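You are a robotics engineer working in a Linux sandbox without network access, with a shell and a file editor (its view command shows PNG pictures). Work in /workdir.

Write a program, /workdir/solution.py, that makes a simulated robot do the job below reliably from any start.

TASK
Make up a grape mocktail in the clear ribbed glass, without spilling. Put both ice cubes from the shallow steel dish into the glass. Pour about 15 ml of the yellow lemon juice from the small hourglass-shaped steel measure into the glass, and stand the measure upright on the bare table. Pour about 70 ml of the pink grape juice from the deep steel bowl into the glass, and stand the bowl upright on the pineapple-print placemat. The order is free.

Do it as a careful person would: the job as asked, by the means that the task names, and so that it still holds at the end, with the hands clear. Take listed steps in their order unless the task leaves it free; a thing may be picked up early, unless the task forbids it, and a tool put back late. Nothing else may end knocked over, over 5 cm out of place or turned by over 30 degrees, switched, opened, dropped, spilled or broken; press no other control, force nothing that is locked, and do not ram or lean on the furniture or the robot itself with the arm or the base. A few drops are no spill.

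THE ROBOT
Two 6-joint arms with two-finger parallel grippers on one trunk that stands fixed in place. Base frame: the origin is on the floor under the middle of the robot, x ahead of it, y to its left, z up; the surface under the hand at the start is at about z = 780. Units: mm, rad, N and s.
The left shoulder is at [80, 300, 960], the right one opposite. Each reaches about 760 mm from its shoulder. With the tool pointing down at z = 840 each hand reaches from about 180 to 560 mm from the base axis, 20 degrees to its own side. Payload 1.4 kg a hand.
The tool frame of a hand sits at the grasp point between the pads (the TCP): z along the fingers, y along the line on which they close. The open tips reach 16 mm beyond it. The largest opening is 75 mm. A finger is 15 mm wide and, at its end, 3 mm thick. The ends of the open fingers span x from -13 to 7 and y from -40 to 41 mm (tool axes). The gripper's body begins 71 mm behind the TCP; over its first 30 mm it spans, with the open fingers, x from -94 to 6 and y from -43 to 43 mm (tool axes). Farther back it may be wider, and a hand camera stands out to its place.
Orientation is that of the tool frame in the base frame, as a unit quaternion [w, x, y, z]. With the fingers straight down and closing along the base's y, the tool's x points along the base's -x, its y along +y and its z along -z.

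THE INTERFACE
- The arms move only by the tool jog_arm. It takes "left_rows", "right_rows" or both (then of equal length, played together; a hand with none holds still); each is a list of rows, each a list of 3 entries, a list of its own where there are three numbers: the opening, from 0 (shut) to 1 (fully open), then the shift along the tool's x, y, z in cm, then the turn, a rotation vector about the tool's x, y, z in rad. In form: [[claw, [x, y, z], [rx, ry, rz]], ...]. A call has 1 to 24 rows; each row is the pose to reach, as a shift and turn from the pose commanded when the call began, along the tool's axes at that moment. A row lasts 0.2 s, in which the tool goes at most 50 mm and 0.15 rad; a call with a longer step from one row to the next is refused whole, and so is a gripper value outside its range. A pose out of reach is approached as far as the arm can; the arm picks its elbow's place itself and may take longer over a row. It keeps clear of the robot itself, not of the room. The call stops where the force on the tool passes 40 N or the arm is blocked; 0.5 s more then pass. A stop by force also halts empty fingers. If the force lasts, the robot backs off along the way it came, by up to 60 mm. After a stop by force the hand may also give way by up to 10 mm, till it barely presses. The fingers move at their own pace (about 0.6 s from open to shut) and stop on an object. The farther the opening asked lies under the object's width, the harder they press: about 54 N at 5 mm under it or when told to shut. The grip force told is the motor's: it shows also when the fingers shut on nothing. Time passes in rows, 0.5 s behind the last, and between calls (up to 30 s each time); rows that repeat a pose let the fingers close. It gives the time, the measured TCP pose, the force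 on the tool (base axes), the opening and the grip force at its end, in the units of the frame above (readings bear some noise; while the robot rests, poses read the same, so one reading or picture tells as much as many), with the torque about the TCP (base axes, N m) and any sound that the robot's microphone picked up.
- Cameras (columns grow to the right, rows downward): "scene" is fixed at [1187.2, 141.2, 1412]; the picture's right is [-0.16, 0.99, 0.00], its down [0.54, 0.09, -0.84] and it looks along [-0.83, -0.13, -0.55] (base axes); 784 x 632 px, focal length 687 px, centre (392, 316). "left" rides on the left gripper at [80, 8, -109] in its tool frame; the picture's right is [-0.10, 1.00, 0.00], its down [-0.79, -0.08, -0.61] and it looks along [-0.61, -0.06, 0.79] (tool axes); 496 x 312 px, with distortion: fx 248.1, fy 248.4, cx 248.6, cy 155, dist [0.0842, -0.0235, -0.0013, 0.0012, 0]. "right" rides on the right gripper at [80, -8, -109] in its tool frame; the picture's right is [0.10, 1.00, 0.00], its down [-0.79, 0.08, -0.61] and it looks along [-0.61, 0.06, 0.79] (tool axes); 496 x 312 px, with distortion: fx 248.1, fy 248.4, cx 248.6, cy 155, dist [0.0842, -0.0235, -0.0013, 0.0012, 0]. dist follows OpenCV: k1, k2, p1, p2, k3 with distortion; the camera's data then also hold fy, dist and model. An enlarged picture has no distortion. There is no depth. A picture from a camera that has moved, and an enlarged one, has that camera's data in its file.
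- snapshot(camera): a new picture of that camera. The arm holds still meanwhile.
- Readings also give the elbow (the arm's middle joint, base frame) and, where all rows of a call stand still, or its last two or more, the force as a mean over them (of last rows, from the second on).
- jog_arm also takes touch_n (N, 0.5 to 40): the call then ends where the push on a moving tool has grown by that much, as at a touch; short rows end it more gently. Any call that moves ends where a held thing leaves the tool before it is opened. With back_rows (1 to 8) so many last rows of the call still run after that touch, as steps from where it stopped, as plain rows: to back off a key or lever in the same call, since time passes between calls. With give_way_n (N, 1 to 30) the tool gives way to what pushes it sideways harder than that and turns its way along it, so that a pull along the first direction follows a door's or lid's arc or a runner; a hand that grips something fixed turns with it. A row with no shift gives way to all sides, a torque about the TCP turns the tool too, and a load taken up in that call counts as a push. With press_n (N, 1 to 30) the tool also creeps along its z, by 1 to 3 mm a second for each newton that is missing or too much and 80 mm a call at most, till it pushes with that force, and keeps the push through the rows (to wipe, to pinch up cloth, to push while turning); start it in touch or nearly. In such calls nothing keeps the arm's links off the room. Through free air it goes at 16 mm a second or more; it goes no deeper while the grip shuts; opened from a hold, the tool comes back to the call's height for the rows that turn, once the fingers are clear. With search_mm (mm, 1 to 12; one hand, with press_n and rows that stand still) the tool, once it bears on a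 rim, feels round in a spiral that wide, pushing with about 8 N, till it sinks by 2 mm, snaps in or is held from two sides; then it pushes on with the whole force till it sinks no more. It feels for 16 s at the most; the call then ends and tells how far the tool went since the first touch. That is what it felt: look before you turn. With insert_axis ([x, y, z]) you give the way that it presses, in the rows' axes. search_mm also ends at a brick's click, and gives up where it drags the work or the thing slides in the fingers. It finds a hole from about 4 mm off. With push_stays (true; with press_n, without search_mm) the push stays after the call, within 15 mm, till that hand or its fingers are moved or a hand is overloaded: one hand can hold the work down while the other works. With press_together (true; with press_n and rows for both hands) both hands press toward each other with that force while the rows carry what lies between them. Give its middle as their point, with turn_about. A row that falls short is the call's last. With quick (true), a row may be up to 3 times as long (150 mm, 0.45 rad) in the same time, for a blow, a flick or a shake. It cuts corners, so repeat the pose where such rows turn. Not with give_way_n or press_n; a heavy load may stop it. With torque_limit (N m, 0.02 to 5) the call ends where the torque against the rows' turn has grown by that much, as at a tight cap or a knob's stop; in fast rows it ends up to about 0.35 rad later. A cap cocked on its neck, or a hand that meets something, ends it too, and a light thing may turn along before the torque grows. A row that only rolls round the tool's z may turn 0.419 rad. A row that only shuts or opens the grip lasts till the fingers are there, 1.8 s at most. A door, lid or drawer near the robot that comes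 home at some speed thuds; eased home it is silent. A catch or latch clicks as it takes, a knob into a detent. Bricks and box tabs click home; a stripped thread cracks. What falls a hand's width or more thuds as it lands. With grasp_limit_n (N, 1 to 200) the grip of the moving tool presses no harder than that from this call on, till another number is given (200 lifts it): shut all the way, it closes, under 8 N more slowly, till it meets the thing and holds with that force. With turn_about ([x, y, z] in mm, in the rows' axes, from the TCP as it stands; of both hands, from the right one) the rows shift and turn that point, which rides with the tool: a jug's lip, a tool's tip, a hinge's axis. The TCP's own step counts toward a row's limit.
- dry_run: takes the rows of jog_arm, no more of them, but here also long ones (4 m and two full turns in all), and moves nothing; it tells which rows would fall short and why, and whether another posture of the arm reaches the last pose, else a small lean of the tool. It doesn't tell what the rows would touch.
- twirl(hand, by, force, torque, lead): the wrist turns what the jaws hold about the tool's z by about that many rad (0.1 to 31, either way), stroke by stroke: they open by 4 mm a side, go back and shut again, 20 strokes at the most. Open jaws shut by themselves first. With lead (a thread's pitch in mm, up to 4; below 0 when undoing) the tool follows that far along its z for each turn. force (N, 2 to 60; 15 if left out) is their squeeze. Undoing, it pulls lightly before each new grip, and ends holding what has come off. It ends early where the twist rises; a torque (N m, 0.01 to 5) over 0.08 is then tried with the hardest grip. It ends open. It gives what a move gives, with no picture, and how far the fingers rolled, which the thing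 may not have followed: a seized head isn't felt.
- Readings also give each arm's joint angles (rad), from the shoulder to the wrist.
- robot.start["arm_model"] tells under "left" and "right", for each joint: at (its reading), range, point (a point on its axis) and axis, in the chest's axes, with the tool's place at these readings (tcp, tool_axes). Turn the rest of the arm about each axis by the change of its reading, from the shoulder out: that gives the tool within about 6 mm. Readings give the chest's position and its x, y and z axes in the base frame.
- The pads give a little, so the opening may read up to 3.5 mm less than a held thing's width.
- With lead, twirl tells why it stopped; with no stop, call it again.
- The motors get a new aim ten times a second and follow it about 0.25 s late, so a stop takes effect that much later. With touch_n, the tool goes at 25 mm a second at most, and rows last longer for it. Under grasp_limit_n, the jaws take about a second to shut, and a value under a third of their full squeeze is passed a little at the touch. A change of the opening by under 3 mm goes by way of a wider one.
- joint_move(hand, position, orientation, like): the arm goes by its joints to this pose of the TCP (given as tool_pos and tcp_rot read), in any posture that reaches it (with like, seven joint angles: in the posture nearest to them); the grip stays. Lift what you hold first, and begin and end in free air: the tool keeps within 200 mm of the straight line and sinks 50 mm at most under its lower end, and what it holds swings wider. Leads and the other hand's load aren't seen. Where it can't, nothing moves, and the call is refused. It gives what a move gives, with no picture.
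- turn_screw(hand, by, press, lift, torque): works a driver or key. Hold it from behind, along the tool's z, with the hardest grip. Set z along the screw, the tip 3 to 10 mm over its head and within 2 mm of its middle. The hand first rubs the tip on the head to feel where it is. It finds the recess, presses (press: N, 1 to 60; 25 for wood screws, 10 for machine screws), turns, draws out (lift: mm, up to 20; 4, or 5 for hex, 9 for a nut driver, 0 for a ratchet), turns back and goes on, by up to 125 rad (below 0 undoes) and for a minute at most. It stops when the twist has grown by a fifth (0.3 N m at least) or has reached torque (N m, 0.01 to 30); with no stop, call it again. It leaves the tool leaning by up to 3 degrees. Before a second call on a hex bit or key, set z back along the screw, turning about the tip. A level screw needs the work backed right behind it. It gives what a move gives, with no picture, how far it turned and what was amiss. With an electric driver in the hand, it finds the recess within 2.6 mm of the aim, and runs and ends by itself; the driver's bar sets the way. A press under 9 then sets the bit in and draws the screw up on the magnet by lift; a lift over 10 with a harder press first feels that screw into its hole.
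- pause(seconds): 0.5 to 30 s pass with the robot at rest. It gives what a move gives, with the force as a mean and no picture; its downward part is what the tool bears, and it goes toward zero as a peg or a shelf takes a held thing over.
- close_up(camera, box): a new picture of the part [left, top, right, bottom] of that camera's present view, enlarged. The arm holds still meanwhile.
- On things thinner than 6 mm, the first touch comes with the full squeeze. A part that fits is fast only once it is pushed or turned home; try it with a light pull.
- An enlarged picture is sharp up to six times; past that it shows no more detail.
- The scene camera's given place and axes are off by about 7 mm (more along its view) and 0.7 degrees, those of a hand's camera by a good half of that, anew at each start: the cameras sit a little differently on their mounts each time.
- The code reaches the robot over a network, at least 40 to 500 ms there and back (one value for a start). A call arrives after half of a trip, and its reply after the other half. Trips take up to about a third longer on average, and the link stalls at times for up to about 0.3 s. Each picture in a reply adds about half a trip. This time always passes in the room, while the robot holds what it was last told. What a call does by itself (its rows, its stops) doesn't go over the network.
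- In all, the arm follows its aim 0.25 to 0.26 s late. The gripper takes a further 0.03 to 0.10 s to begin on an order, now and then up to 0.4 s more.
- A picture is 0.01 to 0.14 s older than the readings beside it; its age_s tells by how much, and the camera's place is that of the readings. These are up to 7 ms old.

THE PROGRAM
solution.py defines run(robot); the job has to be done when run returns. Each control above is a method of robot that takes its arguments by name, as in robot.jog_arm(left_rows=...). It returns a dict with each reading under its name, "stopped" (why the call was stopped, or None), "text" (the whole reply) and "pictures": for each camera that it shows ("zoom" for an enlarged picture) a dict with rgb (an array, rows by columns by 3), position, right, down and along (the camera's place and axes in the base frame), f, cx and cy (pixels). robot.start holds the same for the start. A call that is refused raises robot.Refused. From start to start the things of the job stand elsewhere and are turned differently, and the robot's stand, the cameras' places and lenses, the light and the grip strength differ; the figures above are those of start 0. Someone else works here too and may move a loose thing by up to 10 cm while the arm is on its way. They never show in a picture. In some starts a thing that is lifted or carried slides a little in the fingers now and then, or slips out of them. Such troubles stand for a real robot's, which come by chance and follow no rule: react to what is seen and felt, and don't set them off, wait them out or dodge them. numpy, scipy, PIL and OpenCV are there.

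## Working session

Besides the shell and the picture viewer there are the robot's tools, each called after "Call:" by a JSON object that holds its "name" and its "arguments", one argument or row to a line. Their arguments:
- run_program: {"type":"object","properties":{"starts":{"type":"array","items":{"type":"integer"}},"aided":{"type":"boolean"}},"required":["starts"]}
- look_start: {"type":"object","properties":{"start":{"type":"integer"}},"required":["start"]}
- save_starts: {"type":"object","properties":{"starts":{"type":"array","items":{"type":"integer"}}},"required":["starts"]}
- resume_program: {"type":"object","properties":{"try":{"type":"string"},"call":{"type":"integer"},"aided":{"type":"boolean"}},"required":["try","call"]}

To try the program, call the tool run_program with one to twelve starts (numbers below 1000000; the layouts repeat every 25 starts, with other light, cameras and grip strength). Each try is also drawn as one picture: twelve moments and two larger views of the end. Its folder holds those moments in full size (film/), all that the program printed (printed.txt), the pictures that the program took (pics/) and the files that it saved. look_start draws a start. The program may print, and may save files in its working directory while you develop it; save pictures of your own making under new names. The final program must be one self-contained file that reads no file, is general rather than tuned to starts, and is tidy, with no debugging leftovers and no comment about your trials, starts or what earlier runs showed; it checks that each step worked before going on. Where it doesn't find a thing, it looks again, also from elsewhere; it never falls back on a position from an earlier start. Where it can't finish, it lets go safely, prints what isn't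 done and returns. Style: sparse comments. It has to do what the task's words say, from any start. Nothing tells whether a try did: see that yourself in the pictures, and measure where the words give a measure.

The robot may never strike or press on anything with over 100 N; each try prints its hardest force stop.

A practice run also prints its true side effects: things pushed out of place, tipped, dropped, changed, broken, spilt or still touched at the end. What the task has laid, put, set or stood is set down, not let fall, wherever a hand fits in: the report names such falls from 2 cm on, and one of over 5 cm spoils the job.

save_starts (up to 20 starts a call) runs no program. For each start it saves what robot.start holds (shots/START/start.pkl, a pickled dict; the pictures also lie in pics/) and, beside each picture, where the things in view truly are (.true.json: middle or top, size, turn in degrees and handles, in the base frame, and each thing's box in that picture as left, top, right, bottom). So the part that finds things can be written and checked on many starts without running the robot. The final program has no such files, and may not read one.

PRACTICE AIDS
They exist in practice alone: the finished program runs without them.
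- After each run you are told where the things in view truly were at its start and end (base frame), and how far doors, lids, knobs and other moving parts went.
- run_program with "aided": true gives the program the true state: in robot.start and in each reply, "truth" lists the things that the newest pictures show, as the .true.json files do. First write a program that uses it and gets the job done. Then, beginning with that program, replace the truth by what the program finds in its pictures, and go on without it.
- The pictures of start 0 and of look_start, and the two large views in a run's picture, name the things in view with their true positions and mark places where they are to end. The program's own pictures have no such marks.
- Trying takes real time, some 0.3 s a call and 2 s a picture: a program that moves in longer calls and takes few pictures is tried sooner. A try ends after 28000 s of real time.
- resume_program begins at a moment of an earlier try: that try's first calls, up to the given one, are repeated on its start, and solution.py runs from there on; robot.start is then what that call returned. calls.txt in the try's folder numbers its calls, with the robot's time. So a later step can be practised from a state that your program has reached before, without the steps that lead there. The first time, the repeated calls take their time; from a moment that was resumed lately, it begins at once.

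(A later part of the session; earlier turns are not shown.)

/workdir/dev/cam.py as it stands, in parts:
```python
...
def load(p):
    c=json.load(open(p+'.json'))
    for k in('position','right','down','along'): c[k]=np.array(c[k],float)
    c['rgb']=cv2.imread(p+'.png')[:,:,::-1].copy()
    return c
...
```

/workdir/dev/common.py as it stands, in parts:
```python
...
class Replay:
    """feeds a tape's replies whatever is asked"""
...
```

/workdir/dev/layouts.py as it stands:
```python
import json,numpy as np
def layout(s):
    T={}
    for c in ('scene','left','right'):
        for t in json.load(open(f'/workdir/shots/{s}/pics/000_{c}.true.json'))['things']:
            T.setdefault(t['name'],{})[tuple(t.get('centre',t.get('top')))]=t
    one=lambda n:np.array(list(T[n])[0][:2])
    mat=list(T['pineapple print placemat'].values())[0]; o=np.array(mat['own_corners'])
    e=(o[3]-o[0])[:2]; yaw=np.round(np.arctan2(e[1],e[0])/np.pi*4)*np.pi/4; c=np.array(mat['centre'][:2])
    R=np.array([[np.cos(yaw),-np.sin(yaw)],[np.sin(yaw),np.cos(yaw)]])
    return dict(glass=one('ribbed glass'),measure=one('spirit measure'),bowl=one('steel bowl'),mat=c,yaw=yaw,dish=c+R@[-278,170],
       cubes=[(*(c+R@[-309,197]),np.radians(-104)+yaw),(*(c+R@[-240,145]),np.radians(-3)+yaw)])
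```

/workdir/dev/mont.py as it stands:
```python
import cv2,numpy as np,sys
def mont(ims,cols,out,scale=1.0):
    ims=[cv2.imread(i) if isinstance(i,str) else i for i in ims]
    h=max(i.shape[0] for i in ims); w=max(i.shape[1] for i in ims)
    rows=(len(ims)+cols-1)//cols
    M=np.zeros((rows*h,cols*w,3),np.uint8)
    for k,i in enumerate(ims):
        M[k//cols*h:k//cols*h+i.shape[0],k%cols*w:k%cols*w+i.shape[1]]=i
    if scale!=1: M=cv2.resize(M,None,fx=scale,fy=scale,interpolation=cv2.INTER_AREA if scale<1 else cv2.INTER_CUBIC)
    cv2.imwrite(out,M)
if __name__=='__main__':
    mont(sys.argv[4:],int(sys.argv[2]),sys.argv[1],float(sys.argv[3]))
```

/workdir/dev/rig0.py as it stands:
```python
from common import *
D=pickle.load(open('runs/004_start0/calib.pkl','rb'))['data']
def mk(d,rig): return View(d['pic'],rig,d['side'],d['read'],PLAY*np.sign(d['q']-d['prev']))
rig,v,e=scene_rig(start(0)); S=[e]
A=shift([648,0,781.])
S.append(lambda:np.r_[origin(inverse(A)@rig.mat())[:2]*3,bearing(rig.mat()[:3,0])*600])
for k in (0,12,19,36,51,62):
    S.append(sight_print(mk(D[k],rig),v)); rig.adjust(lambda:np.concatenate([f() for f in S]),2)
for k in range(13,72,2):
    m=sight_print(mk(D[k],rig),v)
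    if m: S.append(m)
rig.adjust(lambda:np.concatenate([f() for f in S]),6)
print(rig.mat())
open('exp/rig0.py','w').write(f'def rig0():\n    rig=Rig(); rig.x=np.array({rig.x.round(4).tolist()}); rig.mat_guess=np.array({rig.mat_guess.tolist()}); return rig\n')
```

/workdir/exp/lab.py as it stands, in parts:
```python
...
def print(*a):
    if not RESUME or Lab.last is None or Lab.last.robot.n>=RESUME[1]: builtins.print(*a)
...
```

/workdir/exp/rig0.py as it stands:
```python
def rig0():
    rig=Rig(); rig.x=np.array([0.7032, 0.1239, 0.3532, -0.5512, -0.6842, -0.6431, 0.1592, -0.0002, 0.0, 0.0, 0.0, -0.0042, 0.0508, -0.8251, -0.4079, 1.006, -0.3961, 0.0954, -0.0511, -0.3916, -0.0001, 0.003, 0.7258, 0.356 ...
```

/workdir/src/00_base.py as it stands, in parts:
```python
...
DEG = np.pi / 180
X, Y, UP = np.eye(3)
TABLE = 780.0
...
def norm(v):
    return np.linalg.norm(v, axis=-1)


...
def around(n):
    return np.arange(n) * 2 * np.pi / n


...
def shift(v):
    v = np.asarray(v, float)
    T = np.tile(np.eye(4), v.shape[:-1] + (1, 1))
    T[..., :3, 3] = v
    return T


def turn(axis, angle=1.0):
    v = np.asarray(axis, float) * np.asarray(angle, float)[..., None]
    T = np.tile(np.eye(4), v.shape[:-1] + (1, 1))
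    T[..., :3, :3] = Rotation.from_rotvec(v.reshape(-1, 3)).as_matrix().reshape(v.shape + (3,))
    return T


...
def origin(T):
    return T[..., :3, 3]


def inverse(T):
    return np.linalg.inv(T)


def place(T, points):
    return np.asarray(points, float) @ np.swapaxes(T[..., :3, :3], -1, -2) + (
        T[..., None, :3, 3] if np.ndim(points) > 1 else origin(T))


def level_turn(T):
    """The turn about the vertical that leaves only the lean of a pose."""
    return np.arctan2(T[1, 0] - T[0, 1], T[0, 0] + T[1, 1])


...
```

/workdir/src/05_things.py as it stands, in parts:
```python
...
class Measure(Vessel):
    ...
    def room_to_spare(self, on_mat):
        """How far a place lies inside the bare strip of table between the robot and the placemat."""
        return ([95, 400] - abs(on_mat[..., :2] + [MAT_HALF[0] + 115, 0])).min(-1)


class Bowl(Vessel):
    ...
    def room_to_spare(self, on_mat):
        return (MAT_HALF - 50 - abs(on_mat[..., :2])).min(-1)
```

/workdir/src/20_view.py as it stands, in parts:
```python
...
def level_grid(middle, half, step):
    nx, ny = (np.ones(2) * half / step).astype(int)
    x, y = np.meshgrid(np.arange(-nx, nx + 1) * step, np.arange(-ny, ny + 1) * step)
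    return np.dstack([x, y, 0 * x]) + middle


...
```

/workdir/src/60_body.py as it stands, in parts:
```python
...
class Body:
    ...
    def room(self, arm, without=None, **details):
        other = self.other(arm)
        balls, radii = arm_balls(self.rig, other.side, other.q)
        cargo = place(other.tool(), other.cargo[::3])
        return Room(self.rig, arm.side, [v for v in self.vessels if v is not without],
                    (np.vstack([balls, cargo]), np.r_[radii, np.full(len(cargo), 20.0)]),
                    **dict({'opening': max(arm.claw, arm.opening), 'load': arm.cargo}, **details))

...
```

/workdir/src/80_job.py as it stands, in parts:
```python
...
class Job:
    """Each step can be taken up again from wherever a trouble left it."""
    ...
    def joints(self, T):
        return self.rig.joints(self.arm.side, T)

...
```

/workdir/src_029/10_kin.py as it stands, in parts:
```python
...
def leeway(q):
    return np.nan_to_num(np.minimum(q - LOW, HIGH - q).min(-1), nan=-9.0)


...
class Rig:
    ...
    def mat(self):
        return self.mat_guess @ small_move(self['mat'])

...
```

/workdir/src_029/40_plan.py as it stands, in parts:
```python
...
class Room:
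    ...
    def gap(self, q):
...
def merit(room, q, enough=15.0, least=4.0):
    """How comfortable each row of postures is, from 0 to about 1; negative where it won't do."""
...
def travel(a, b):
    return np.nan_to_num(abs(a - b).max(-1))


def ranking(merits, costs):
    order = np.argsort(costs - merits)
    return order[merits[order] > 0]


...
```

```bash
cd /workdir && cat dev/common.py dev/lg.sh exp/log.py; dev/lg.sh 031_start69 150 202
```

```text
import sys,glob,pickle,json,time
sys.path.insert(0,'/workdir/dev')
for _f in sorted(glob.glob('/workdir/src/*.py')): exec(compile(open(_f).read(),_f,'exec'))
from layouts import layout
def make_vessels(): return Glass(),Dish(),Measure(),Bowl()
from mont import mont
np.set_printoptions(precision=2,suppress=True,linewidth=200)
def start(s): return pickle.load(open(f'/workdir/shots/{s}/start.pkl','rb'))
def scene_rig(d):
    rig=Rig(); v=View(d['pictures']['scene'],rig,'scene'); rig.mat_guess=find_mat(v)
    for reach in (20,8,5):
        e=sight_mat_edges(v,reach); rig.adjust([e])
    return rig,v,e
def true_to_est(rig,L): return rig.mat()@inverse(shift([*L['mat'],MAT_TOP])@turn(UP,L['yaw']))
def bgr(a): return np.ascontiguousarray(np.uint8(np.clip(a,0,255))[...,::-1])
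exec(open('/workdir/exp/rig0.py').read())
def loadpic(p):
    c=json.load(open(p+'.json')); c['rgb']=cv2.imread(p+'.png')[:,:,::-1].copy(); return c
def side_view(v,c,half,S,z0,z1):
    """picture resampled on the vertical plane through c that faces the camera"""
    d=unit((origin(v.pose())-c)*[1,1,0]); u=np.cross(UP,d)
    a,z=np.meshgrid(np.arange(-half,half,1/S),np.arange(z1,z0,-1/S))
    return v.flatten(c*[1,1,0]+a[...,None]*u+z[...,None]*UP)[0]
def draw(im,v,P,col=(0,0,255),S=1,o=(0,0)):
    for u in (v.project(P)+.5-o)*S-.5: cv2.circle(im,tuple(np.int32(np.round(u*16))),10,col,-1,cv2.LINE_AA,4)
def tape(run):
    out=[]
    with open(f'/workdir/runs/{run}/tape.pkl','rb') as f:
        while True:
            try: out.append(pickle.load(f))
            except EOFError: return out
def pic_of(entry):
    p=list(entry[2]['pictures'].values())[0]; return dict(p,rgb=cv2.imdecode(p['rgb'],1))
def q_of(T,n,side):
    while side+'_joint angles' not in T[n][2]: n-=1
    j,s=T[n][2][side+'_joint angles'],SIDES[side]; return np.array([-s*j[0],j[1],j[3],j[4],-s*(j[5]-np.pi/2),-s*j[6]])
def view_of(T,n,rig):
    cam=T[n][1]['camera']; return View(pic_of(T[n]),rig,cam,*([] if cam=='scene' else [q_of(T,n,cam),actual_of(T,n,cam)]))
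def survey(run):
    T=tape(run); x,mg,log=pickle.load(open(f'/workdir/runs/{run}/rig.pkl','rb')); rig=Rig(); rig.mat_guess=mg; out={}
    if glob.glob(f'/workdir/runs/{run}/x.pkl'): rig.x=pickle.load(open(f'/workdir/runs/{run}/x.pkl','rb'))
    for name,ns,qs,hs in log:
        out[name]=[]
        for n,q,h in zip(ns,qs,hs):
            v=view_of(T,n,rig); fake_body(T,n,rig).masked(v,False); out[name].append(v)
    return rig,out,T
def shown(v,W=392):
    im=bgr(v.rgb); c,_=cv2.findContours(np.uint8(v.free<FAR),cv2.RETR_LIST,cv2.CHAIN_APPROX_SIMPLE); cv2.drawContours(im,c,-1,(0,255,0),2); return im
def sheet(ims,cols,path,W=392,H=316):
    rows=(len(ims)+cols-1)//cols; o=np.zeros((rows*H,cols*W,3),np.uint8)
    for i,im in enumerate(ims):
        k=min(W/im.shape[1],H/im.shape[0]); m=cv2.resize(im,(int(im.shape[1]*k),int(im.shape[0]*k)),interpolation=cv2.INTER_AREA); o[i//cols*H:i//cols*H+m.shape[0],i%cols*W:i%cols*W+m.shape[1]]=m
    cv2.imwrite(path,o)
class Replay:
    """feeds a tape's replies whatever is asked"""
    class Refused(Exception): pass
    def __init__(s,run):
        s.T=tape(run); s.n=0; s.start=s.un(s.T[0][2]); s.truth=s.start.get('truth'); s.clock=0
    def un(s,r): return dict(r,pictures={k:dict(p,rgb=cv2.imdecode(p['rgb'],1)) for k,p in r['pictures'].items()})
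    def __getattr__(s,name):
        def call(**kw):
            s.n+=1
            if s.n>=len(s.T): raise EOFError
            assert s.T[s.n][0]==name,(s.n,s.T[s.n][0],name)
            if isinstance(s.T[s.n][2],str): raise s.Refused(s.T[s.n][2])
            r=s.un(s.T[s.n][2]); s.truth=r.get('truth') or s.truth; s.clock=r.get('clock',s.clock); return r
        return call
def aims_of(T):
    P={s:chain(s,q_of(T,0,s))[0] for s in SIDES}; out=[]
    for name,kw,r in T:
        for s in SIDES:
            if s+'_rows' in kw: c,p,w=kw[s+'_rows'][-1]; P[s]=P[s]@small_move(np.r_[np.array(p)*10,w])
        out.append({s:solve(s,P[s]) for s in SIDES})
    return out
_A={}
def actual_of(T,n,s):
    if id(T) not in _A: _A[id(T)]=aims_of(T),T
    q=q_of(T,n,s); own=own_torque(s,q); return q+flex(own,STIFFNESS*(q-_A[id(T)][0][n][s]))-flex(own)
def sub(path,a,b):
    s=open(path).read(); assert s.count(a)==1,(path,a,s.count(a)); open(path,'w').write(s.replace(a,b))
class _A0: pass
def fake_body(T,n,rig):
    b=Body.__new__(Body); b.rig=rig; b.arms={}
    m=n
    while 'left_opening' not in T[m][2]: m-=1
    for s in SIDES:
        a=_A0(); a.side=s; a.q=q_of(T,n,s); a.opening=T[m][2][s+'_opening']; a.cargo=np.zeros((0,3)); a.tool=(lambda P:lambda:P)(rig.tool(s,a.q)); b.arms[s]=a
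    return b
def shots(run):
    T=tape(run); x,mg,S=pickle.load(open(f'/workdir/runs/{run}/shots.pkl','rb')); rig=Rig(); rig.x=x; rig.mat_guess=mg; info={s[1]:s for s in S if s[0]=='view'}
    def view(n):
        cam=T[n][1]['camera']; v=View(pic_of(T[n]),rig,cam,*([] if cam=='scene' else [q_of(T,n,cam),info[n][2]]))
        fake_body(T,n,rig).masked(v,False); v.n=n; return v
    return rig,T,view,[s[1:] for s in S if s[0]=='held']
def true_of(T,ns,name):
    return next((t for n in ns for t in T[n][2].get('truth') or [] if name in t['name']),None)
def crop(im,u,size=300,grow=.7):
    c=(u.min(0)+u.max(0))/2; h=np.ptp(u,axis=0).max()*grow; return cv2.resize(cv2.getRectSubPix(im,(int(2*h),)*2,tuple(c)),(size,size),interpolation=cv2.INTER_CUBIC)
def side_of(T,ns,rig,tool): return min(SIDES,key=lambda s:norm(origin(rig.tool(s,q_of(T,ns[0],s))-tool)))
def stands(run): return [s[1:] for s in pickle.load(open(f'/workdir/runs/{run}/shots.pkl','rb'))[2] if s[0]=='stands']
#!/bin/bash
# lg.sh run from to
awk -v a=$2 -v b=$3 '$1>=a && $1<=b' /workdir/runs/$1/log.txt | grep -v "  fit [gimb]" | grep -v " locate " | sed 's/\.0\([],]\)/\1/g; s/  */ /g' | cut -c1-${4:-190}

# ---- development only: log ----
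import time as _time, traceback as _tb, pickle
np.set_printoptions(precision=1,suppress=True,linewidth=200)
_J=[]; _LOG=[]; _SHOTS=[]
def _log(*a):
    r=_J[0].body.robot
    if not _LOG: _LOG.append(open('log.txt','w'))
    print(f'{r.n:4} {r.clock:5.0f}',*a,file=_LOG[0],flush=True)
def _true(name):
    return [(t['centre'],t['tilt']) for t in _J[0].body.robot.truth or [] if name.split()[-1] in t['name'] and 'grape' not in t['name']]
def _spy(cls,name,after=None,before=None):
    f=getattr(cls,name) if cls else globals()[name]
    def g(*a,**k):
        if before: before(*a,**k)
        try: out=f(*a,**k)
        except Exception as e:
            if not hasattr(e,'logged'):
                e.logged=1; _log('!!',name,type(e).__name__,e,[f.name for f in _tb.extract_tb(e.__traceback__) if f.name!='g'])
                if isinstance(e,Trouble): print(_J[0].body.robot.n,'!!',name,str(e)[:110])
            raise
        if after: after(out,*a,**k)
        return out
    setattr(cls,name,g) if cls else globals().__setitem__(name,g)
_spy(Job,'__init__',lambda o,s,r:(_J.clear(),_J.append(s),_LOG.clear(),_SHOTS.clear()))
for _n in ('take_cube','drop_cube','take','pour','stand','add_ice','add_juice'):
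    _spy(Job,_n,None,lambda s,*a,_n=_n,**k:_log('==',_n,getattr(a[0],'name','') if a else ''))
_spy(Job,'plan_take',lambda o,s,v:_log('plan',o[0].side,'grip',origin(o[1]),'axis',o[1][:3,2]*10))
_spy(Job,'come_above',lambda o,s,p:_log('above',o[0],len(o[1]),s.arm.side,s.arm.q))
def _held(o,s,**k): _log('HELD',place(o,[0,0,-s.held.height/2]),'tilt',round(lean(o)/DEG,1),'true',_true(s.held.name),'change',origin(s._g@inverse(s.grip)),turn_of(s._g@inverse(s.grip))/DEG,'opening',s.arm.opening,'dz %.0f'%origin(s.grip-s.first_grip)[2])
_spy(Job,'regard',_held,lambda s,**k:setattr(s,'_g',s.grip))
_spy(Arm,'grip',lambda o,s,op,**k:_log('grip',round(op),'->',s.opening,'miss',origin(s.tool())-origin(s.rig.tool(s.side,s.goal))))
_spy(Body,'calibrate',lambda o,s:_log('calibrated chi',round((s.rig.x**2).sum()),len(s.overview)))
_spy(Body,'look_from_elsewhere',lambda o,s,arm,*a:_log('  elsewhere',arm.side,o))
_spy(Scout,'locate',lambda o,s,v:_log('locate',v.name,v.at,_true(v.name)))
_spy(Scout,'search',None,lambda s,v:_log('search',v.name))
_spy(Scout,'stray_cubes',None,lambda s,v:_log('stray',v))
_spy(None,'fit_standing',lambda o,w,v,spot:_log('  fit',v.name,w.camera,w.n,o[0]-spot,'%.2f'%o[1],'shown %.1f'%w.sees(spot+v.ring()).mean()))
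_spy(None,'fit_slip',lambda o,views,v,tool,grip:_SHOTS.append(('held',[w.n for w in views],v.name,tool,grip)))
_spy(None,'fit_finely',lambda o,views,v,rough,side:_log('  fit_held',[(w.camera,w.n) for w in views],round(lean(rough)/DEG,1),o is not None))
_spy(None,'find_cubes',lambda o,w,*a:_log('  cubes',w.camera,w.n,[('%.2f'%c,origin(p)[:2].round().tolist()) for c,p in o[:3]],_true('cube')))
_spy(Scout,'sightings',lambda o,s,v,*a:_SHOTS.extend(('stands',w.n,v.name,at) for w,at in o))
def _shot(o,s,*a,**k): o.n=s.robot.n; _SHOTS.append(('view',o.n,o.q))
_spy(Body,'shoot',_shot)
_run0=run
def run(robot):
    t=_time.time()
    try:
        _run0(robot)
        g=_J[0].glass
        if g.at is not None: _J[0].body.shoot('scene',np.vstack([g.at+g.ring(),g.at-115*UP+150*heading(around(12))]))
    finally:
        _log('end',round(_time.time()-t)); pickle.dump((_J[0].rig.x,_J[0].rig.mat_guess,_SHOTS),open('shots.pkl','wb'))
_spy(None,'shore_support',lambda o,w,v,P,d:_log('  shore',w.camera,w.n,d,'%.2f'%o))
_spy(Body,'calibrate_arm',lambda o,s,a,*r:_log('arm',a.side,'found',len(o),'shots',len(s.overview)))
 152 249 elsewhere left True
 153 249 cubes left 153 [('0.28', [362, 27]), ('0.19', [461, 44]), ('0.17', [408, -22])] [([355, -117, 825], 90), ([359, -121, 802], 0)]
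 153 249 == add_juice measure
 155 249 == take measure
 156 255 plan right grip [ 1.2 0. -49.1] axis [-6.4 0. -7.7]
 160 259 above 0 16 right [-0.3 0.4 1.8 1. -0.7 1.4]
 167 268 grip 0 -> 23.2 miss [ 0.4 2.5 -1.1]
 168 270 == pour measure
 176 292 above 1 16 right [ 1.2 0.4 1.6 1.3 0.6 -1.1]
 178 292 fit_held [('scene', 177), ('right', 178)] 18.9 True
 178 292 HELD [302.2 -70.8 963.1] tilt 18.8 true [([307, -72, 962], 19)] change [-11.8 0. -2.4] [ 0.1 -18.7 -1.7] opening 22.4 dz 1
 182 300 fit_held [('scene', 181), ('right', 182)] 19.3 True
 182 300 HELD [317.7 -85.5 904. ] tilt 19.3 true [([322, -87, 903], 19)] change [-4.4 -0.4 1.9] [ 0.5 -1.4 -2. ] opening 21.6 dz -1
 190 309 fit_held [('scene', 189), ('right', 190)] 56.2 True
 190 309 HELD [315. -77.9 909.5] tilt 56.3 true [([319, -78, 908], 57)] change [ 1.4 0.5 -0.5] [-0.2 0.4 3. ] opening 21.6 dz -1
 194 315 fit_held [('scene', 193), ('right', 194)] 0.9 True
 194 315 HELD [306.3 -73.6 862.7] tilt 1.3 true [([311, -76, 862], 1)] change [-2.2 -0.1 -0.7] [-0.8 -0.4 1.9] opening 21.6 dz -0
 196 315 shore scene 195 (6, 19) 0.24
 196 315 shore scene 195 (22, 33) 0.77
 196 315 == stand measure
 197 321 !! come_above Trouble the right arm finds no clear way ['come_above']
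 198 340 grip 0 -> 21.6 miss [-0.9 -1.6 -0.2]
 198 340 == add_juice measure
 198 340 == stand measure
 198 340 !! come_above Trouble the right arm finds no clear way ['come_above']
 199 360 grip 0 -> 21.6 miss [-0.5 -2.7 -0. ]
 199 360 == add_juice measure
 199 360 == stand measure
 199 360 !! come_above Trouble the right arm finds no clear way ['come_above']
 200 377 grip 0 -> 21.6 miss [-0.5 -2.7 -0. ]
 200 377 == add_juice measure
 200 377 == stand measure
 200 377 !! come_above Trouble the right arm finds no clear way ['come_above']
 201 394 grip 0 -> 21.6 miss [-0.5 -3.1 0.4]
 201 394 == add_juice bowl
 201 394 == stand measure
 201 394 !! come_above Trouble the right arm finds no clear way ['come_above']
 202 412 grip 0 -> 21.6 miss [-0.5 -3.3 0.6]
 202 412 == add_juice bowl
 202 412 == stand measure
 202 412 !! come_above Trouble the right arm finds no clear way ['come_above']
```

```bash
cd /workdir && cat src/05_things.py src/50_arm.py; ls runs/031_start69 | head -20
```

```text
# The vessels

class Vessel:
    """A round vessel. Its frame sits in the middle of its rim; outline lists (depth under the rim, radius)."""

    wall, stands_on, flanks = np.inf, TABLE, 0.0

    def __init__(self):
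        self.depths, self.radii = np.array(self.outline, float).T
        self.radius, self.height = self.radii[0], self.depths[-1]
        self.top = self.stands_on + self.height
        self.at = None

    def girth(self, depth):
        return np.interp(depth, self.depths, self.radii)

    def ring(self, n=72):
        return heading(around(n)) * (self.radius - self.bead) - self.bead * UP

    def rim(self, eye):
        """The rim's edges as seen by an eye in the vessel's frame: points, their directions and their weights."""
        ring = self.ring()
        along = np.cross(UP, unit(ring))
        bead = self.bead * unit(np.cross(along, eye - ring)) * np.sign(eye[2])
        shown = (((eye - ring) * ring).sum(1) > 0) | (unit(eye)[2] > .1)
        return joined((ring + bead, along, .7 * shown), (ring - bead, along, .3 * shown))

    def contour(self, eye):
        """Like rim, with the flanks and the foot as well."""
        depth, side = combinations(np.linspace(.12, .96, 30) * self.height, [-1, 1])
        girth, slope = self.girth(depth), self.girth(depth + .5) - self.girth(depth - .5)
        cosine = (girth - slope * (eye[2] + depth)) / norm(eye[:2])
        out, foot = heading(bearing(eye) + side * np.arccos(cosine.clip(-1, 1))), heading(around(40))
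        points, ways, shown = joined(
            (out * girth[:, None] - np.outer(depth, UP), out * slope[:, None] - UP, abs(cosine) < .8),
            (foot * self.radii[-1] - self.height * UP, np.cross(UP, foot), foot @ eye > 0))
        for gone in np.arange(3, 120, 3):
            p = points + gone * unit(eye - points)
            shown &= norm(p[:, :2]) >= np.interp(-p[:, 2], self.depths, self.radii + gone / 16 - 1, 0, 0)
        return joined(self.rim(eye), (points, ways, self.flanks * shown))

    def shore(self, depth, eye):
        """Like rim, for the edge of a juice that stands at a depth under the rim."""
        out = heading(around(90))
        points = out * (self.girth(depth) - .8) - depth * UP
        in_mouth = points + (eye - points) * depth / (eye[2] + depth)
        return points, np.cross(UP, out), norm(in_mouth) < .9 * self.radius

    def skin(self):
        depth, angle = combinations(np.linspace(0, self.height, 6), around(20))
        return heading(angle) * self.girth(depth)[:, None] - depth[:, None] * UP

    def distance(self, points):
        d = points - self.at
        aside = norm(d[..., :2]) - self.girth(-d[..., 2])
        aside = np.maximum(aside, -aside - self.wall)
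        return np.where((aside > 0) & (d[..., 2] > 0), np.hypot(aside, d[..., 2]), np.maximum(aside, d[..., 2]))


def slanted(slant):
    """Fingers down; a positive slant lowers the camera's side."""
    return turn(Y, np.pi - np.asarray(slant))


class Glass(Vessel):
    name, outline, bead, wall = 'glass', [(0, 34), (115, 29)], .9, 2.5

    def lower_half(self):
        return np.vstack([level_grid(self.at - depth * UP, 18, 6).reshape(-1, 3) for depth in range(55, 100, 5)])


class Dish(Vessel):
    name, outline, bead, wall = 'ice dish', [(0, 78), (36, 71)], 1.3, 5.5


class Measure(Vessel):
    """Keeps 10 of its 25 ml at its last tilt. It has to be tipped briskly, or the juice creeps down its side."""

    name, outline, bead, flanks = 'measure', [(0, 21.5), (53, 8.6), (88, 19)], .4, 1.0
    opening, widths, hover = 64, (13, 31), 85
    mass, juice, keeps, levels = .045, 25, 10, [(6, 19), (22, 33)]
    ready, last, slack, pace = 18 * DEG, 56.5 * DEG, 4.5 * DEG, (300, 1.3, 0)
    spins, insets = around(24), (np.array([0, 18, 40]) * DEG, [-8, 19, 32])

    def grips(self):
        """At the waist: the tool in the vessel's frame, the way out of that grip, and how awkward it is."""
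        for slant in (-40, -33, -46):
            grip = shift(-(self.depths[1] - 1) * UP) @ slanted(slant * DEG) @ shift([1, 0, -3])
            yield grip, UP, abs(slant + 40) / 40

    def room_to_spare(self, on_mat):
        """How far a place lies inside the bare strip of table between the robot and the placemat."""
        return ([95, 400] - abs(on_mat[..., :2] + [MAT_HALF[0] + 115, 0])).min(-1)


class Bowl(Vessel):
    """Keeps 20 of its 90 ml at its last tilt."""

    name, outline, bead = 'bowl', [(0, 70), (3, 70), (10, 60.5), (20, 55.3), (35, 50.4), (62, 44.5)], 1.3
    stands_on = MAT_TOP
    opening, widths, hover = 30, (1.5, 13), 60
    mass, juice, keeps, levels = .16, 90, 20, [(46.5, 50.5), (53.5, 61)]
    ready, last, slack, pace = 30 * DEG, 56 * DEG, 2 * DEG, (100, .21, 1)
    spins, insets = np.arange(75, 286, 15) * DEG, (np.array([0, 30]) * DEG, [8, 25])

    def grips(self):
        """On the wall, where the outer finger bridges from the rim's bead to the side."""
        for slant, depth in ((25, 22), (35, 22), (45, 22), (50, 19), (57, 17), (63, 15), (68, 14)):
            bridge = depth + min(7 / np.sin(slant * DEG), 13 / np.cos(slant * DEG))
            wall = shift([self.radius - 3, 0, -self.bead]) @ turn(Y, 19 * DEG + np.arctan(7.4 / bridge))
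            for quarter in (-np.pi / 2, np.pi / 2):
                grip = wall @ shift(-depth * UP) @ turn(UP, quarter) @ slanted(slant * DEG)
                yield grip, wall[:3, 2], slant / 400 + (22 - depth) / 30

    def room_to_spare(self, on_mat):
        return (MAT_HALF - 50 - abs(on_mat[..., :2])).min(-1)


# Moving

FRICTION = np.array([.0045, .012, .008, .007, .007, .0055])
FREE, CARRY, CREEP = (190, .6, 1), (110, .4, 3), (55, .25, 2)


class Arm:
    """Plays joint paths as rows, leading each joint by its friction and by its droop under a load."""

    def __init__(self, robot, rig, side):
        self.robot, self.rig, self.side = robot, rig, side
        self.take(robot.start)
        self.aim, self.goal, self.claw = self.q, self.q, self.opening
        self.drift, self.trim = np.zeros((2, 6))
        self.carry()

    def carry(self, cargo=(), mass=0.0):
        self.cargo, self.mass = np.reshape(cargo, (-1, 3)), mass

    def take(self, reply):
        j, s = reply[self.side + '_joint angles'], SIDES[self.side]
        self.q = np.array([-s * j[0], j[1], j[3], j[4], -s * (j[5] - np.pi / 2), -s * j[6]])
        self.opening = reply[self.side + '_opening']

    def actual(self):
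        """The joints' readings, with what the load and friction add to their flex."""
        own, droop = own_torque(self.side, self.q), self.droop(self.q)
        return self.q + flex(own + STIFFNESS * droop, STIFFNESS * (self.q - self.aim - droop)) - flex(own)

    def tool(self):
        return self.rig.tool(self.side, self.actual())

    def droop(self, q):
        T, points, axes = chain(self.side, q)
        middle = self.cargo.sum(0) / max(len(self.cargo), 1)
        return weight_torque(points, axes, place(T, middle), self.mass) / STIFFNESS

    def send(self, aims, **options):
        aims = np.vstack([self.aim, np.clip(aims, LOW - [0, 0, .1, 0, .02, 0], HIGH)])
        T = chain(self.side, aims)[0]
        steps = inverse(T[:-1]) @ T[1:]
        longest = 3 if options.get('quick') else 1
        splits = (np.maximum(norm(origin(steps)) / 47, norm(turn_of(steps)) / .14) / longest).astype(int) + 2
        aims = np.vstack([between(a, b, n)[1:] for a, b, n in zip(aims, aims[1:], splits)])
        for first in range(0, len(aims), 24):
            part = aims[first:first + 24]
            moves = inverse(chain(self.side, self.aim)[0]) @ chain(self.side, part)[0]
            rows = [[float(np.clip(self.claw / 75, 0, 1)), (origin(m) / 10).tolist(), turn_of(m).tolist()]
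                    for m in moves]
            reply = self.robot.jog_arm(**{self.side + '_rows': rows}, **options)
            self.take(reply)
            self.aim = part[-1]
            if reply['stopped']:
                self.regain(reply[self.side + '_joint angles'])
                raise Trouble(f'the {self.side} arm was {reply["stopped"]}')

    def regain(self, like):
        """A stop leaves the commanded pose unknown; this commands the pose that the arm is in."""
        self.aim, self.goal, self.trim = self.q - self.droop(self.q), self.q, np.zeros(6)
        T = chain(self.side, self.aim)[0]
        with suppress(self.robot.Refused):
            self.take(self.robot.joint_move(hand=self.side, position=origin(T).tolist(), like=list(like),
                                            orientation=np.roll(Rotation.from_matrix(T[:3, :3]).as_quat(), 1).tolist()))

    def lead(self, goals):
        aims = []
        for goal, droop in zip(goals, self.droop(goals)):
            self.drift = np.clip(self.drift + (goal - self.goal) / .002, -1, 1)
            self.trim = self.trim * np.exp(-abs(goal - self.goal).max() / .5)
            self.goal = goal
            aims.append(goal + FRICTION * self.drift - droop + self.trim)
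        return np.array(aims)

    def follow(self, path, pace=FREE):
        path = np.vstack([self.goal, path])
        if leeway(path[1:]).min() < -.02:
            raise Trouble(f'a pose is out of reach of the {self.side} arm')
        T = chain(self.side, path)[0]
        steps = inverse(T[:-1]) @ T[1:]
        spans = np.max([norm(origin(steps)) / pace[0], norm(turn_of(steps)) / pace[1],
                        abs(np.diff(path, axis=0)).max(1) / max(1.5 * pace[1], .3)], 0)
        clock = np.r_[0, np.cumsum(spans + 1e-6)] / .2
        ramp = pace[2]
        calls = int(clock[-1] / (23 - ramp)) + 1
        count = max(int(clock[-1] / calls) + 1 + ramp, 2)
        rate = np.minimum(np.minimum(np.arange(count), np.arange(count)[::-1]), ramp) + 1.0
        for call in range(calls):
            times = (call + np.cumsum(rate) / rate.sum()) * clock[-1] / calls
            goals = np.column_stack([np.interp(times, clock, joint) for joint in path.T])
            self.send(self.lead(goals), **({'quick': True} if pace[1] > .7 else {}))

    def line(self, T, pace=CREEP):
        start = self.rig.tool(self.side, self.goal)
        moves = between(np.zeros(6), np.r_[origin(inverse(start) @ T), turn_of(inverse(start) @ T)], 16)
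        self.follow(self.rig.joints(self.side, start @ small_move(moves[1:])), pace)

    def settle(self, within=1.5):
        for _ in range(4):
            miss = inverse(self.tool()) @ self.rig.tool(self.side, self.goal)
            if norm(origin(miss)) < within and norm(turn_of(miss)) < within / 120:
                break
            error = self.goal - self.actual()
            wrong = abs(error) > [.001, .0015, .0015, .003, .003, .003]
            onward = wrong & (error * self.drift > .7 * abs(error))
            self.trim = np.clip(self.trim + np.where(onward, .9, .4) * error * wrong, -.06, .06)
            self.drift = np.where(wrong, np.sign(error), self.drift)
            self.send(self.lead(np.array([self.goal])))

    def grip(self, opening, **options):
        self.claw = opening
        self.send([self.aim] * 2, **options)


calls.txt
film
film.png
log.txt
pics
printed.txt
shots.pkl
solution.py
tape.pkl
```

```bash
cd /workdir && cat src/10_kin.py
```

```text
# The arms. Joints: yaw, shoulder, elbow, wrist pitch, wrist swing, roll.

SIDES = {'left': 1.0, 'right': -1.0}
UPPER, FORE, BEND, LINK, HAND, CRANK = 264.0, 252.3, 0.2403, 74.0, 166.4, 44.0
LOW = np.array([-2.58, -1.535, 0.42, -1.535, -1.50, -2.059])
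HIGH = np.array([2.58, 2.059, 3.054, 1.535, 1.50, 2.059])
STEADY_ELBOW = .85
LINK_MASS = np.array([1.2, 0.85, 0.45, 0.35, 0.6])
STIFFNESS = np.array([80, 80, 80, 10, 10, 10])
WOBBLE = np.array([.06, .015, .03, .04, .04, .02]) * DEG


def root(side):
    return np.array([60.0, 300.0 * SIDES[side], 960.0])


def chain(side, q):
    """Tool pose, and a point on each joint's axis with that axis, of an ideal arm."""
    out = heading(q[..., 0])
    across = np.cross(UP, out)

    def way(a):
        return np.sin(a)[..., None] * out + np.cos(a)[..., None] * UP

    pitch = q[..., 1] + q[..., 2] + q[..., 3]
    shoulder = root(side) + 20 * out
    elbow = shoulder + UPPER * way(q[..., 1])
    wrist = elbow + FORE * way(q[..., 1] + q[..., 2] - BEND)
    knuckle = wrist + LINK * way(pitch)
    T = (shift(knuckle) @ turn(UP, q[..., 0]) @ turn(Y, pitch) @ turn(X, q[..., 4]) @ turn(UP, q[..., 5])
         @ shift([CRANK, 0, HAND]))
    points = np.stack([shoulder - 20 * out, shoulder, elbow, wrist, knuckle, knuckle], -2)
    axes = np.stack([UP + 0 * out, across, across, across, way(pitch + np.pi / 2), T[..., :3, 2]], -2)
    return T, points, axes


def solve(side, T):
    """Joints of an ideal arm for tool poses; NaN where out of reach."""
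    k = place(T, [-CRANK, 0, -HAND]) - root(side)
    yaw = bearing(k)
    M = turn(UP, -yaw) @ T
    pitch = np.arctan2(M[..., 0, 2], M[..., 2, 2]) % (2 * np.pi)
    r = norm(k[..., :2]) - 20 - LINK * np.sin(pitch)
    z = k[..., 2] - LINK * np.cos(pitch)
    c = (r * r + z * z - UPPER ** 2 - FORE ** 2) / (2 * UPPER * FORE)
    bend = np.arccos(np.where(abs(c) <= 1, c, np.nan))
    lift = np.arctan2(r, z) - np.arctan2(FORE * np.sin(bend), UPPER + FORE * c)
    return np.stack([yaw, lift, bend + BEND, pitch - lift - bend - BEND,
                     -np.arcsin(np.clip(M[..., 1, 2], -1, 1)), np.arctan2(M[..., 1, 0], M[..., 1, 1])], -1)


def leeway(q):
    return np.nan_to_num(np.minimum(q - LOW, HIGH - q).min(-1), nan=-9.0)


def weight_torque(points, axes, where, mass):
    return (np.cross(where[..., None, :] - points, -0.00981 * mass * UP) * axes).sum(-1)


def own_torque(side, q):
    T, P, axes = chain(side, q)
    middles = [(P[..., i, :] + P[..., i + 1, :]) / 2 for i in (1, 2, 3, 4)] + [P[..., 4, :] + 60 * T[..., :3, 2]]
    return sum(weight_torque(P, axes, c, m) * (np.arange(6) <= i + 1)
               for i, (c, m) in enumerate(zip(middles, LINK_MASS)))


def flex(weight, rub=0.0):
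    """How far the joints give and shift in their gears under the torques of weight and friction (N m)."""
    return .06 * (weight + rub) / STIFFNESS + .184 * DEG * np.tanh((weight + .24 * rub) / .086)


def small_move(v):
    return shift(v[..., :3]) @ turn(v[..., 3:])


class Rig:
    """How the real arms and cameras differ from their readings, and where the placemat lies."""

    ARM = {'foot': [4.5, 3.5, 3.5, .12 * DEG, .4 * DEG, .1 * DEG],
           'zero': np.array([.8, .7, .6, 2.3, 1.8, 2.2]) * DEG,
           'mount': [3.5, 3, 5.5, .3 * DEG, .3 * DEG, .3 * DEG]}
    SHARED = {'scene': [6, 6, 10, .5 * DEG, .5 * DEG, .5 * DEG],
              'mat': [50, 50, 0, 0, 0, 5 * DEG],
              'trunk': [.5 * DEG, 1.5 * DEG, .6 * DEG]}

    def __init__(self):
        spreads = dict(self.SHARED, **{s + k: v for s in SIDES for k, v in self.ARM.items()})
        ends = np.cumsum([len(v) for v in spreads.values()])
        self.part = {k: slice(e - len(v), e) for (k, v), e in zip(spreads.items(), ends)}
        self.spread = np.concatenate(list(spreads.values()))
        self.x = np.zeros(len(self.spread))
        self.mat_guess = np.eye(4)

    def __getitem__(self, name):
        return self.x[self.part[name]] * self.spread[self.part[name]]

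    def mat(self):
        return self.mat_guess @ small_move(self['mat'])

    def stand(self, side):
        foot = root(side) - 110 * UP
        middle = foot * [1, 0, 1]
        return (shift(middle) @ turn(self['trunk']) @ shift(foot - middle) @ small_move(self[side + 'foot'])
                @ shift(-foot))

    def error(self, side, q):
        return self[side + 'zero'] + flex(own_torque(side, np.nan_to_num(q)))

    def tool(self, side, q):
        return self.stand(side) @ chain(side, q + self.error(side, q))[0]

    def joints(self, side, T):
        q = solve(side, inverse(self.stand(side)) @ T)
        return q - self.error(side, q - self.error(side, q))

    def adjust(self, sights, rounds=3):
        """Robust Gauss-Newton on the sights' misses (in standard deviations); gives the strain that remains."""
        def misses():
            return np.concatenate([sight() for sight in sights])

        for _ in range(rounds):
            r, columns = misses(), []
            for i in range(len(self.x)):
                self.x[i] += 1e-3
                columns.append((misses() - r) * 1e3 if self.spread[i] else 0 * r)
                self.x[i] -= 1e-3
            J = np.array(columns)
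            weighted = J / np.maximum(abs(r) / max(.7, np.percentile(abs(r), 93)), 1) ** 2
            self.x -= np.linalg.solve(weighted @ J.T + np.eye(len(self.x)), weighted @ r + self.x)
        return norm(np.r_[misses(), self.x])

    def explains(self, sights):
        return norm(self.x) < 11 and all(np.mean(sight() ** 2) < 1 for sight in sights)
```

```bash
cd /workdir && cp -r src src_031 && cat > dev/upto.py <<'E'
# usage: from upto import *; job=upto(run,n)  -> state pickled
from common import *
import copy
class Stop(BaseException): pass
def upto(run,n,cls,name):
    R=Replay(run); J=[]
    f=getattr(cls,name); init=Job.__init__
    def i(s,r): init(s,r); J.append(s)
    def g(*a,**k):
        if R.n>=n: raise Stop(a,k)
        return f(*a,**k)
    Job.__init__=i; setattr(cls,name,g)
    try: globals()['run'](R)
    except Stop as e: return J[0],e.args
    finally: Job.__init__=init; setattr(cls,name,f)
def save(job,args,path):
    job.body.robot=None
    for a in job.body.arms.values(): a.robot=None
    pickle.dump((job,args),open(path,'wb'))
if __name__=='__main__':
    r,n,c,m=sys.argv[1:5]
    job,args=upto(r,int(n),globals()[c],m); save(job,args,f'/workdir/dev/state_{r}_{n}.pkl')
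E
export OMP_NUM_THREADS=1; (time python dev/upto.py 031_start69 197 Body way) 2>&1 | tail -5 & 
cd /workdir; dev/lg.sh 031_start81 150 215 | head -70; wait
```

```text
 152 256 grip 0 -> 23.4 miss [-0.8 -0.8 0.6]
 153 257 grip 32 -> 32.4 miss [-0.7 -0.9 1.2]
 158 265 elsewhere left True
 159 265 cubes left 159 [('0.30', [347, 319]), ('0.26', [311, 401]), ('0.20', [342, 443])] [([317, 186, 802], 180), ([311, 186, 823], 0)]
 159 265 == add_juice measure
 161 265 == take measure
 162 270 plan left grip [ 1.2 0. -49.1] axis [-6.4 0. -7.7]
 163 275 elsewhere right False
 163 275 search glass
 163 275 elsewhere right False
 166 279 elsewhere right True
 168 283 elsewhere right True
 171 286 elsewhere right True
 173 288 elsewhere right True
 174 290 elsewhere right True
 175 292 elsewhere right True
 175 292 !! search Trouble the glass is not to be seen standing anywhere ['search']
 175 292 == add_juice measure
 177 299 elsewhere left True
 179 299 == take measure
 180 303 plan left grip [ 1.2 0. -49.1] axis [-6.4 0. -7.7]
 181 308 elsewhere right False
 181 308 search glass
 183 308 elsewhere right False
 184 308 elsewhere right False
 184 308 elsewhere right False
 187 313 elsewhere right True
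 189 317 elsewhere right True
 192 320 elsewhere right True
 194 323 elsewhere right True
 195 324 elsewhere right True
 196 326 elsewhere right True
 196 326 !! search Trouble the glass is not to be seen standing anywhere ['search']
 196 326 == add_juice measure
 198 333 elsewhere left True
 200 333 == take measure
 201 337 plan left grip [ 1.2 0. -49.1] axis [-6.4 0. -7.7]
 202 342 elsewhere right False
 202 342 search glass
 204 342 elsewhere right False
 205 342 elsewhere right False
 205 342 elsewhere right False
 208 348 elsewhere right True
 210 351 elsewhere right True
 213 354 elsewhere right True
 215 357 elsewhere right True

real	0m40.357s
user	0m40.094s
sys	0m0.707s
```

```bash
cd /workdir && export OMP_NUM_THREADS=1; cat > dev/d69.py <<'E'
from upto import *
import __main__
job,(a,k)=pickle.load(open('/workdir/dev/state_031_start69_197.pkl','rb'))
body,arm=job.body,job.arm
print('goal',arm.goal,'leeway',leeway(arm.goal),'home',origin(job.home),[ (v.name,v.at) for v in job.vessels])
print('grip',job.grip)
vessel=job.measure
spots = level_grid(origin(job.home), 180, 15).reshape(-1, 3)
spots = spots[vessel.room_to_spare(place(inverse(job.rig.mat()), spots)) > 30]
poses = (shift(spots)[:, None] @ turn(UP, around(36))).reshape(-1, 4, 4)
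tools = poses @ job.grip
q = job.joints(np.stack([tools, shift(25 * UP) @ tools, tools @ job.way_out], 1))
worth = merit(body.room(arm, opening=vessel.opening, floor=TABLE - 40), q, 30)
print(len(spots),(worth>0).sum(),(leeway(q).min(-1)>.06).sum(),(leeway(q[:,:2]).min(-1)>.06).sum())
order=ranking(worth, norm(origin(poses - job.home)) / 500 + .1 * travel(q[:, 0], arm.goal))[:12]
for i in order: print(origin(poses[i]),level_turn(poses[i])/DEG,q[i,0],worth[i])
print('gap now',body.room(arm).gap(arm.goal))
E
cd dev && python d69.py; cd ..; ls runs/031_start69/film; 
```

```text
goal [ 1.25  0.3   2.05  1.36  0.89 -0.84] leeway 0.17469988778917656 home [ 419.44 -263.74  868.  ] [('glass', array([ 351.08, -117.59,  895.  ])), ('ice dish', array([415.7 ,  21.19, 816.  ])), ('measure', None), ('bowl', array([739.99, -97.52, 843.  ]))]
grip [[ -0.5    0.02  -0.87   1.31]
 [  0.     1.     0.02   0.38]
 [  0.87   0.01  -0.5  -49.12]
 [  0.     0.     0.     1.  ]]
202 941 1708 2204
[ 419.44 -263.74  868.  ] -100.0 [-0.4   0.82  1.93  0.65 -1.02  1.16] 0.9642108835781869
[ 404.44 -263.74  868.  ] -100.0 [-0.41  0.79  1.99  0.64 -1.01  1.12] 0.9648025996745733
[ 419.44 -278.74  868.  ] -100.0 [-0.44  0.85  1.88  0.73 -1.01  1.08] 0.9592159625612365
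[ 434.44 -263.74  868.  ] -100.0 [-0.38  0.84  1.87  0.66 -1.03  1.19] 0.9637068713651452
[ 419.44 -263.74  868.  ] -109.99999999999999 [-0.41  0.7   2.17  0.24 -1.05  1.47] 0.9614696479619762
[ 419.44 -248.74  868.  ] -90.00000000000001 [-0.34  0.91  1.74  0.9  -0.98  0.96] 0.9455811490208031
[ 404.44 -278.74  868.  ] -100.0 [-0.46  0.82  1.94  0.72 -1.    1.05] 0.9594670647187692
[ 419.44 -248.74  868.  ] -100.0 [-0.35  0.79  1.98  0.56 -1.03  1.23] 0.9630105114273245
[ 404.44 -248.74  868.  ] -90.00000000000001 [-0.35  0.88  1.82  0.88 -0.97  0.94] 0.9472922537049437
[ 404.44 -248.74  868.  ] -100.0 [-0.37  0.77  2.04  0.55 -1.03  1.2 ] 0.9634476541201075
[ 389.44 -263.74  868.  ] -100.0 [-0.43  0.77  2.05  0.63 -1.01  1.09] 0.9654976617746399
[ 434.44 -248.74  868.  ] -100.0 [-0.34  0.82  1.92  0.57 -1.04  1.26] 0.9626468345221397
gap now 40.00096752190328
00_0s.png
01_17s.png
02_54s.png
03_90s.png
04_119s.png
05_154s.png
06_206s.png
07_259s.png
08_340s.png
09_459s.png
10_605s.png
11_754s.png
```

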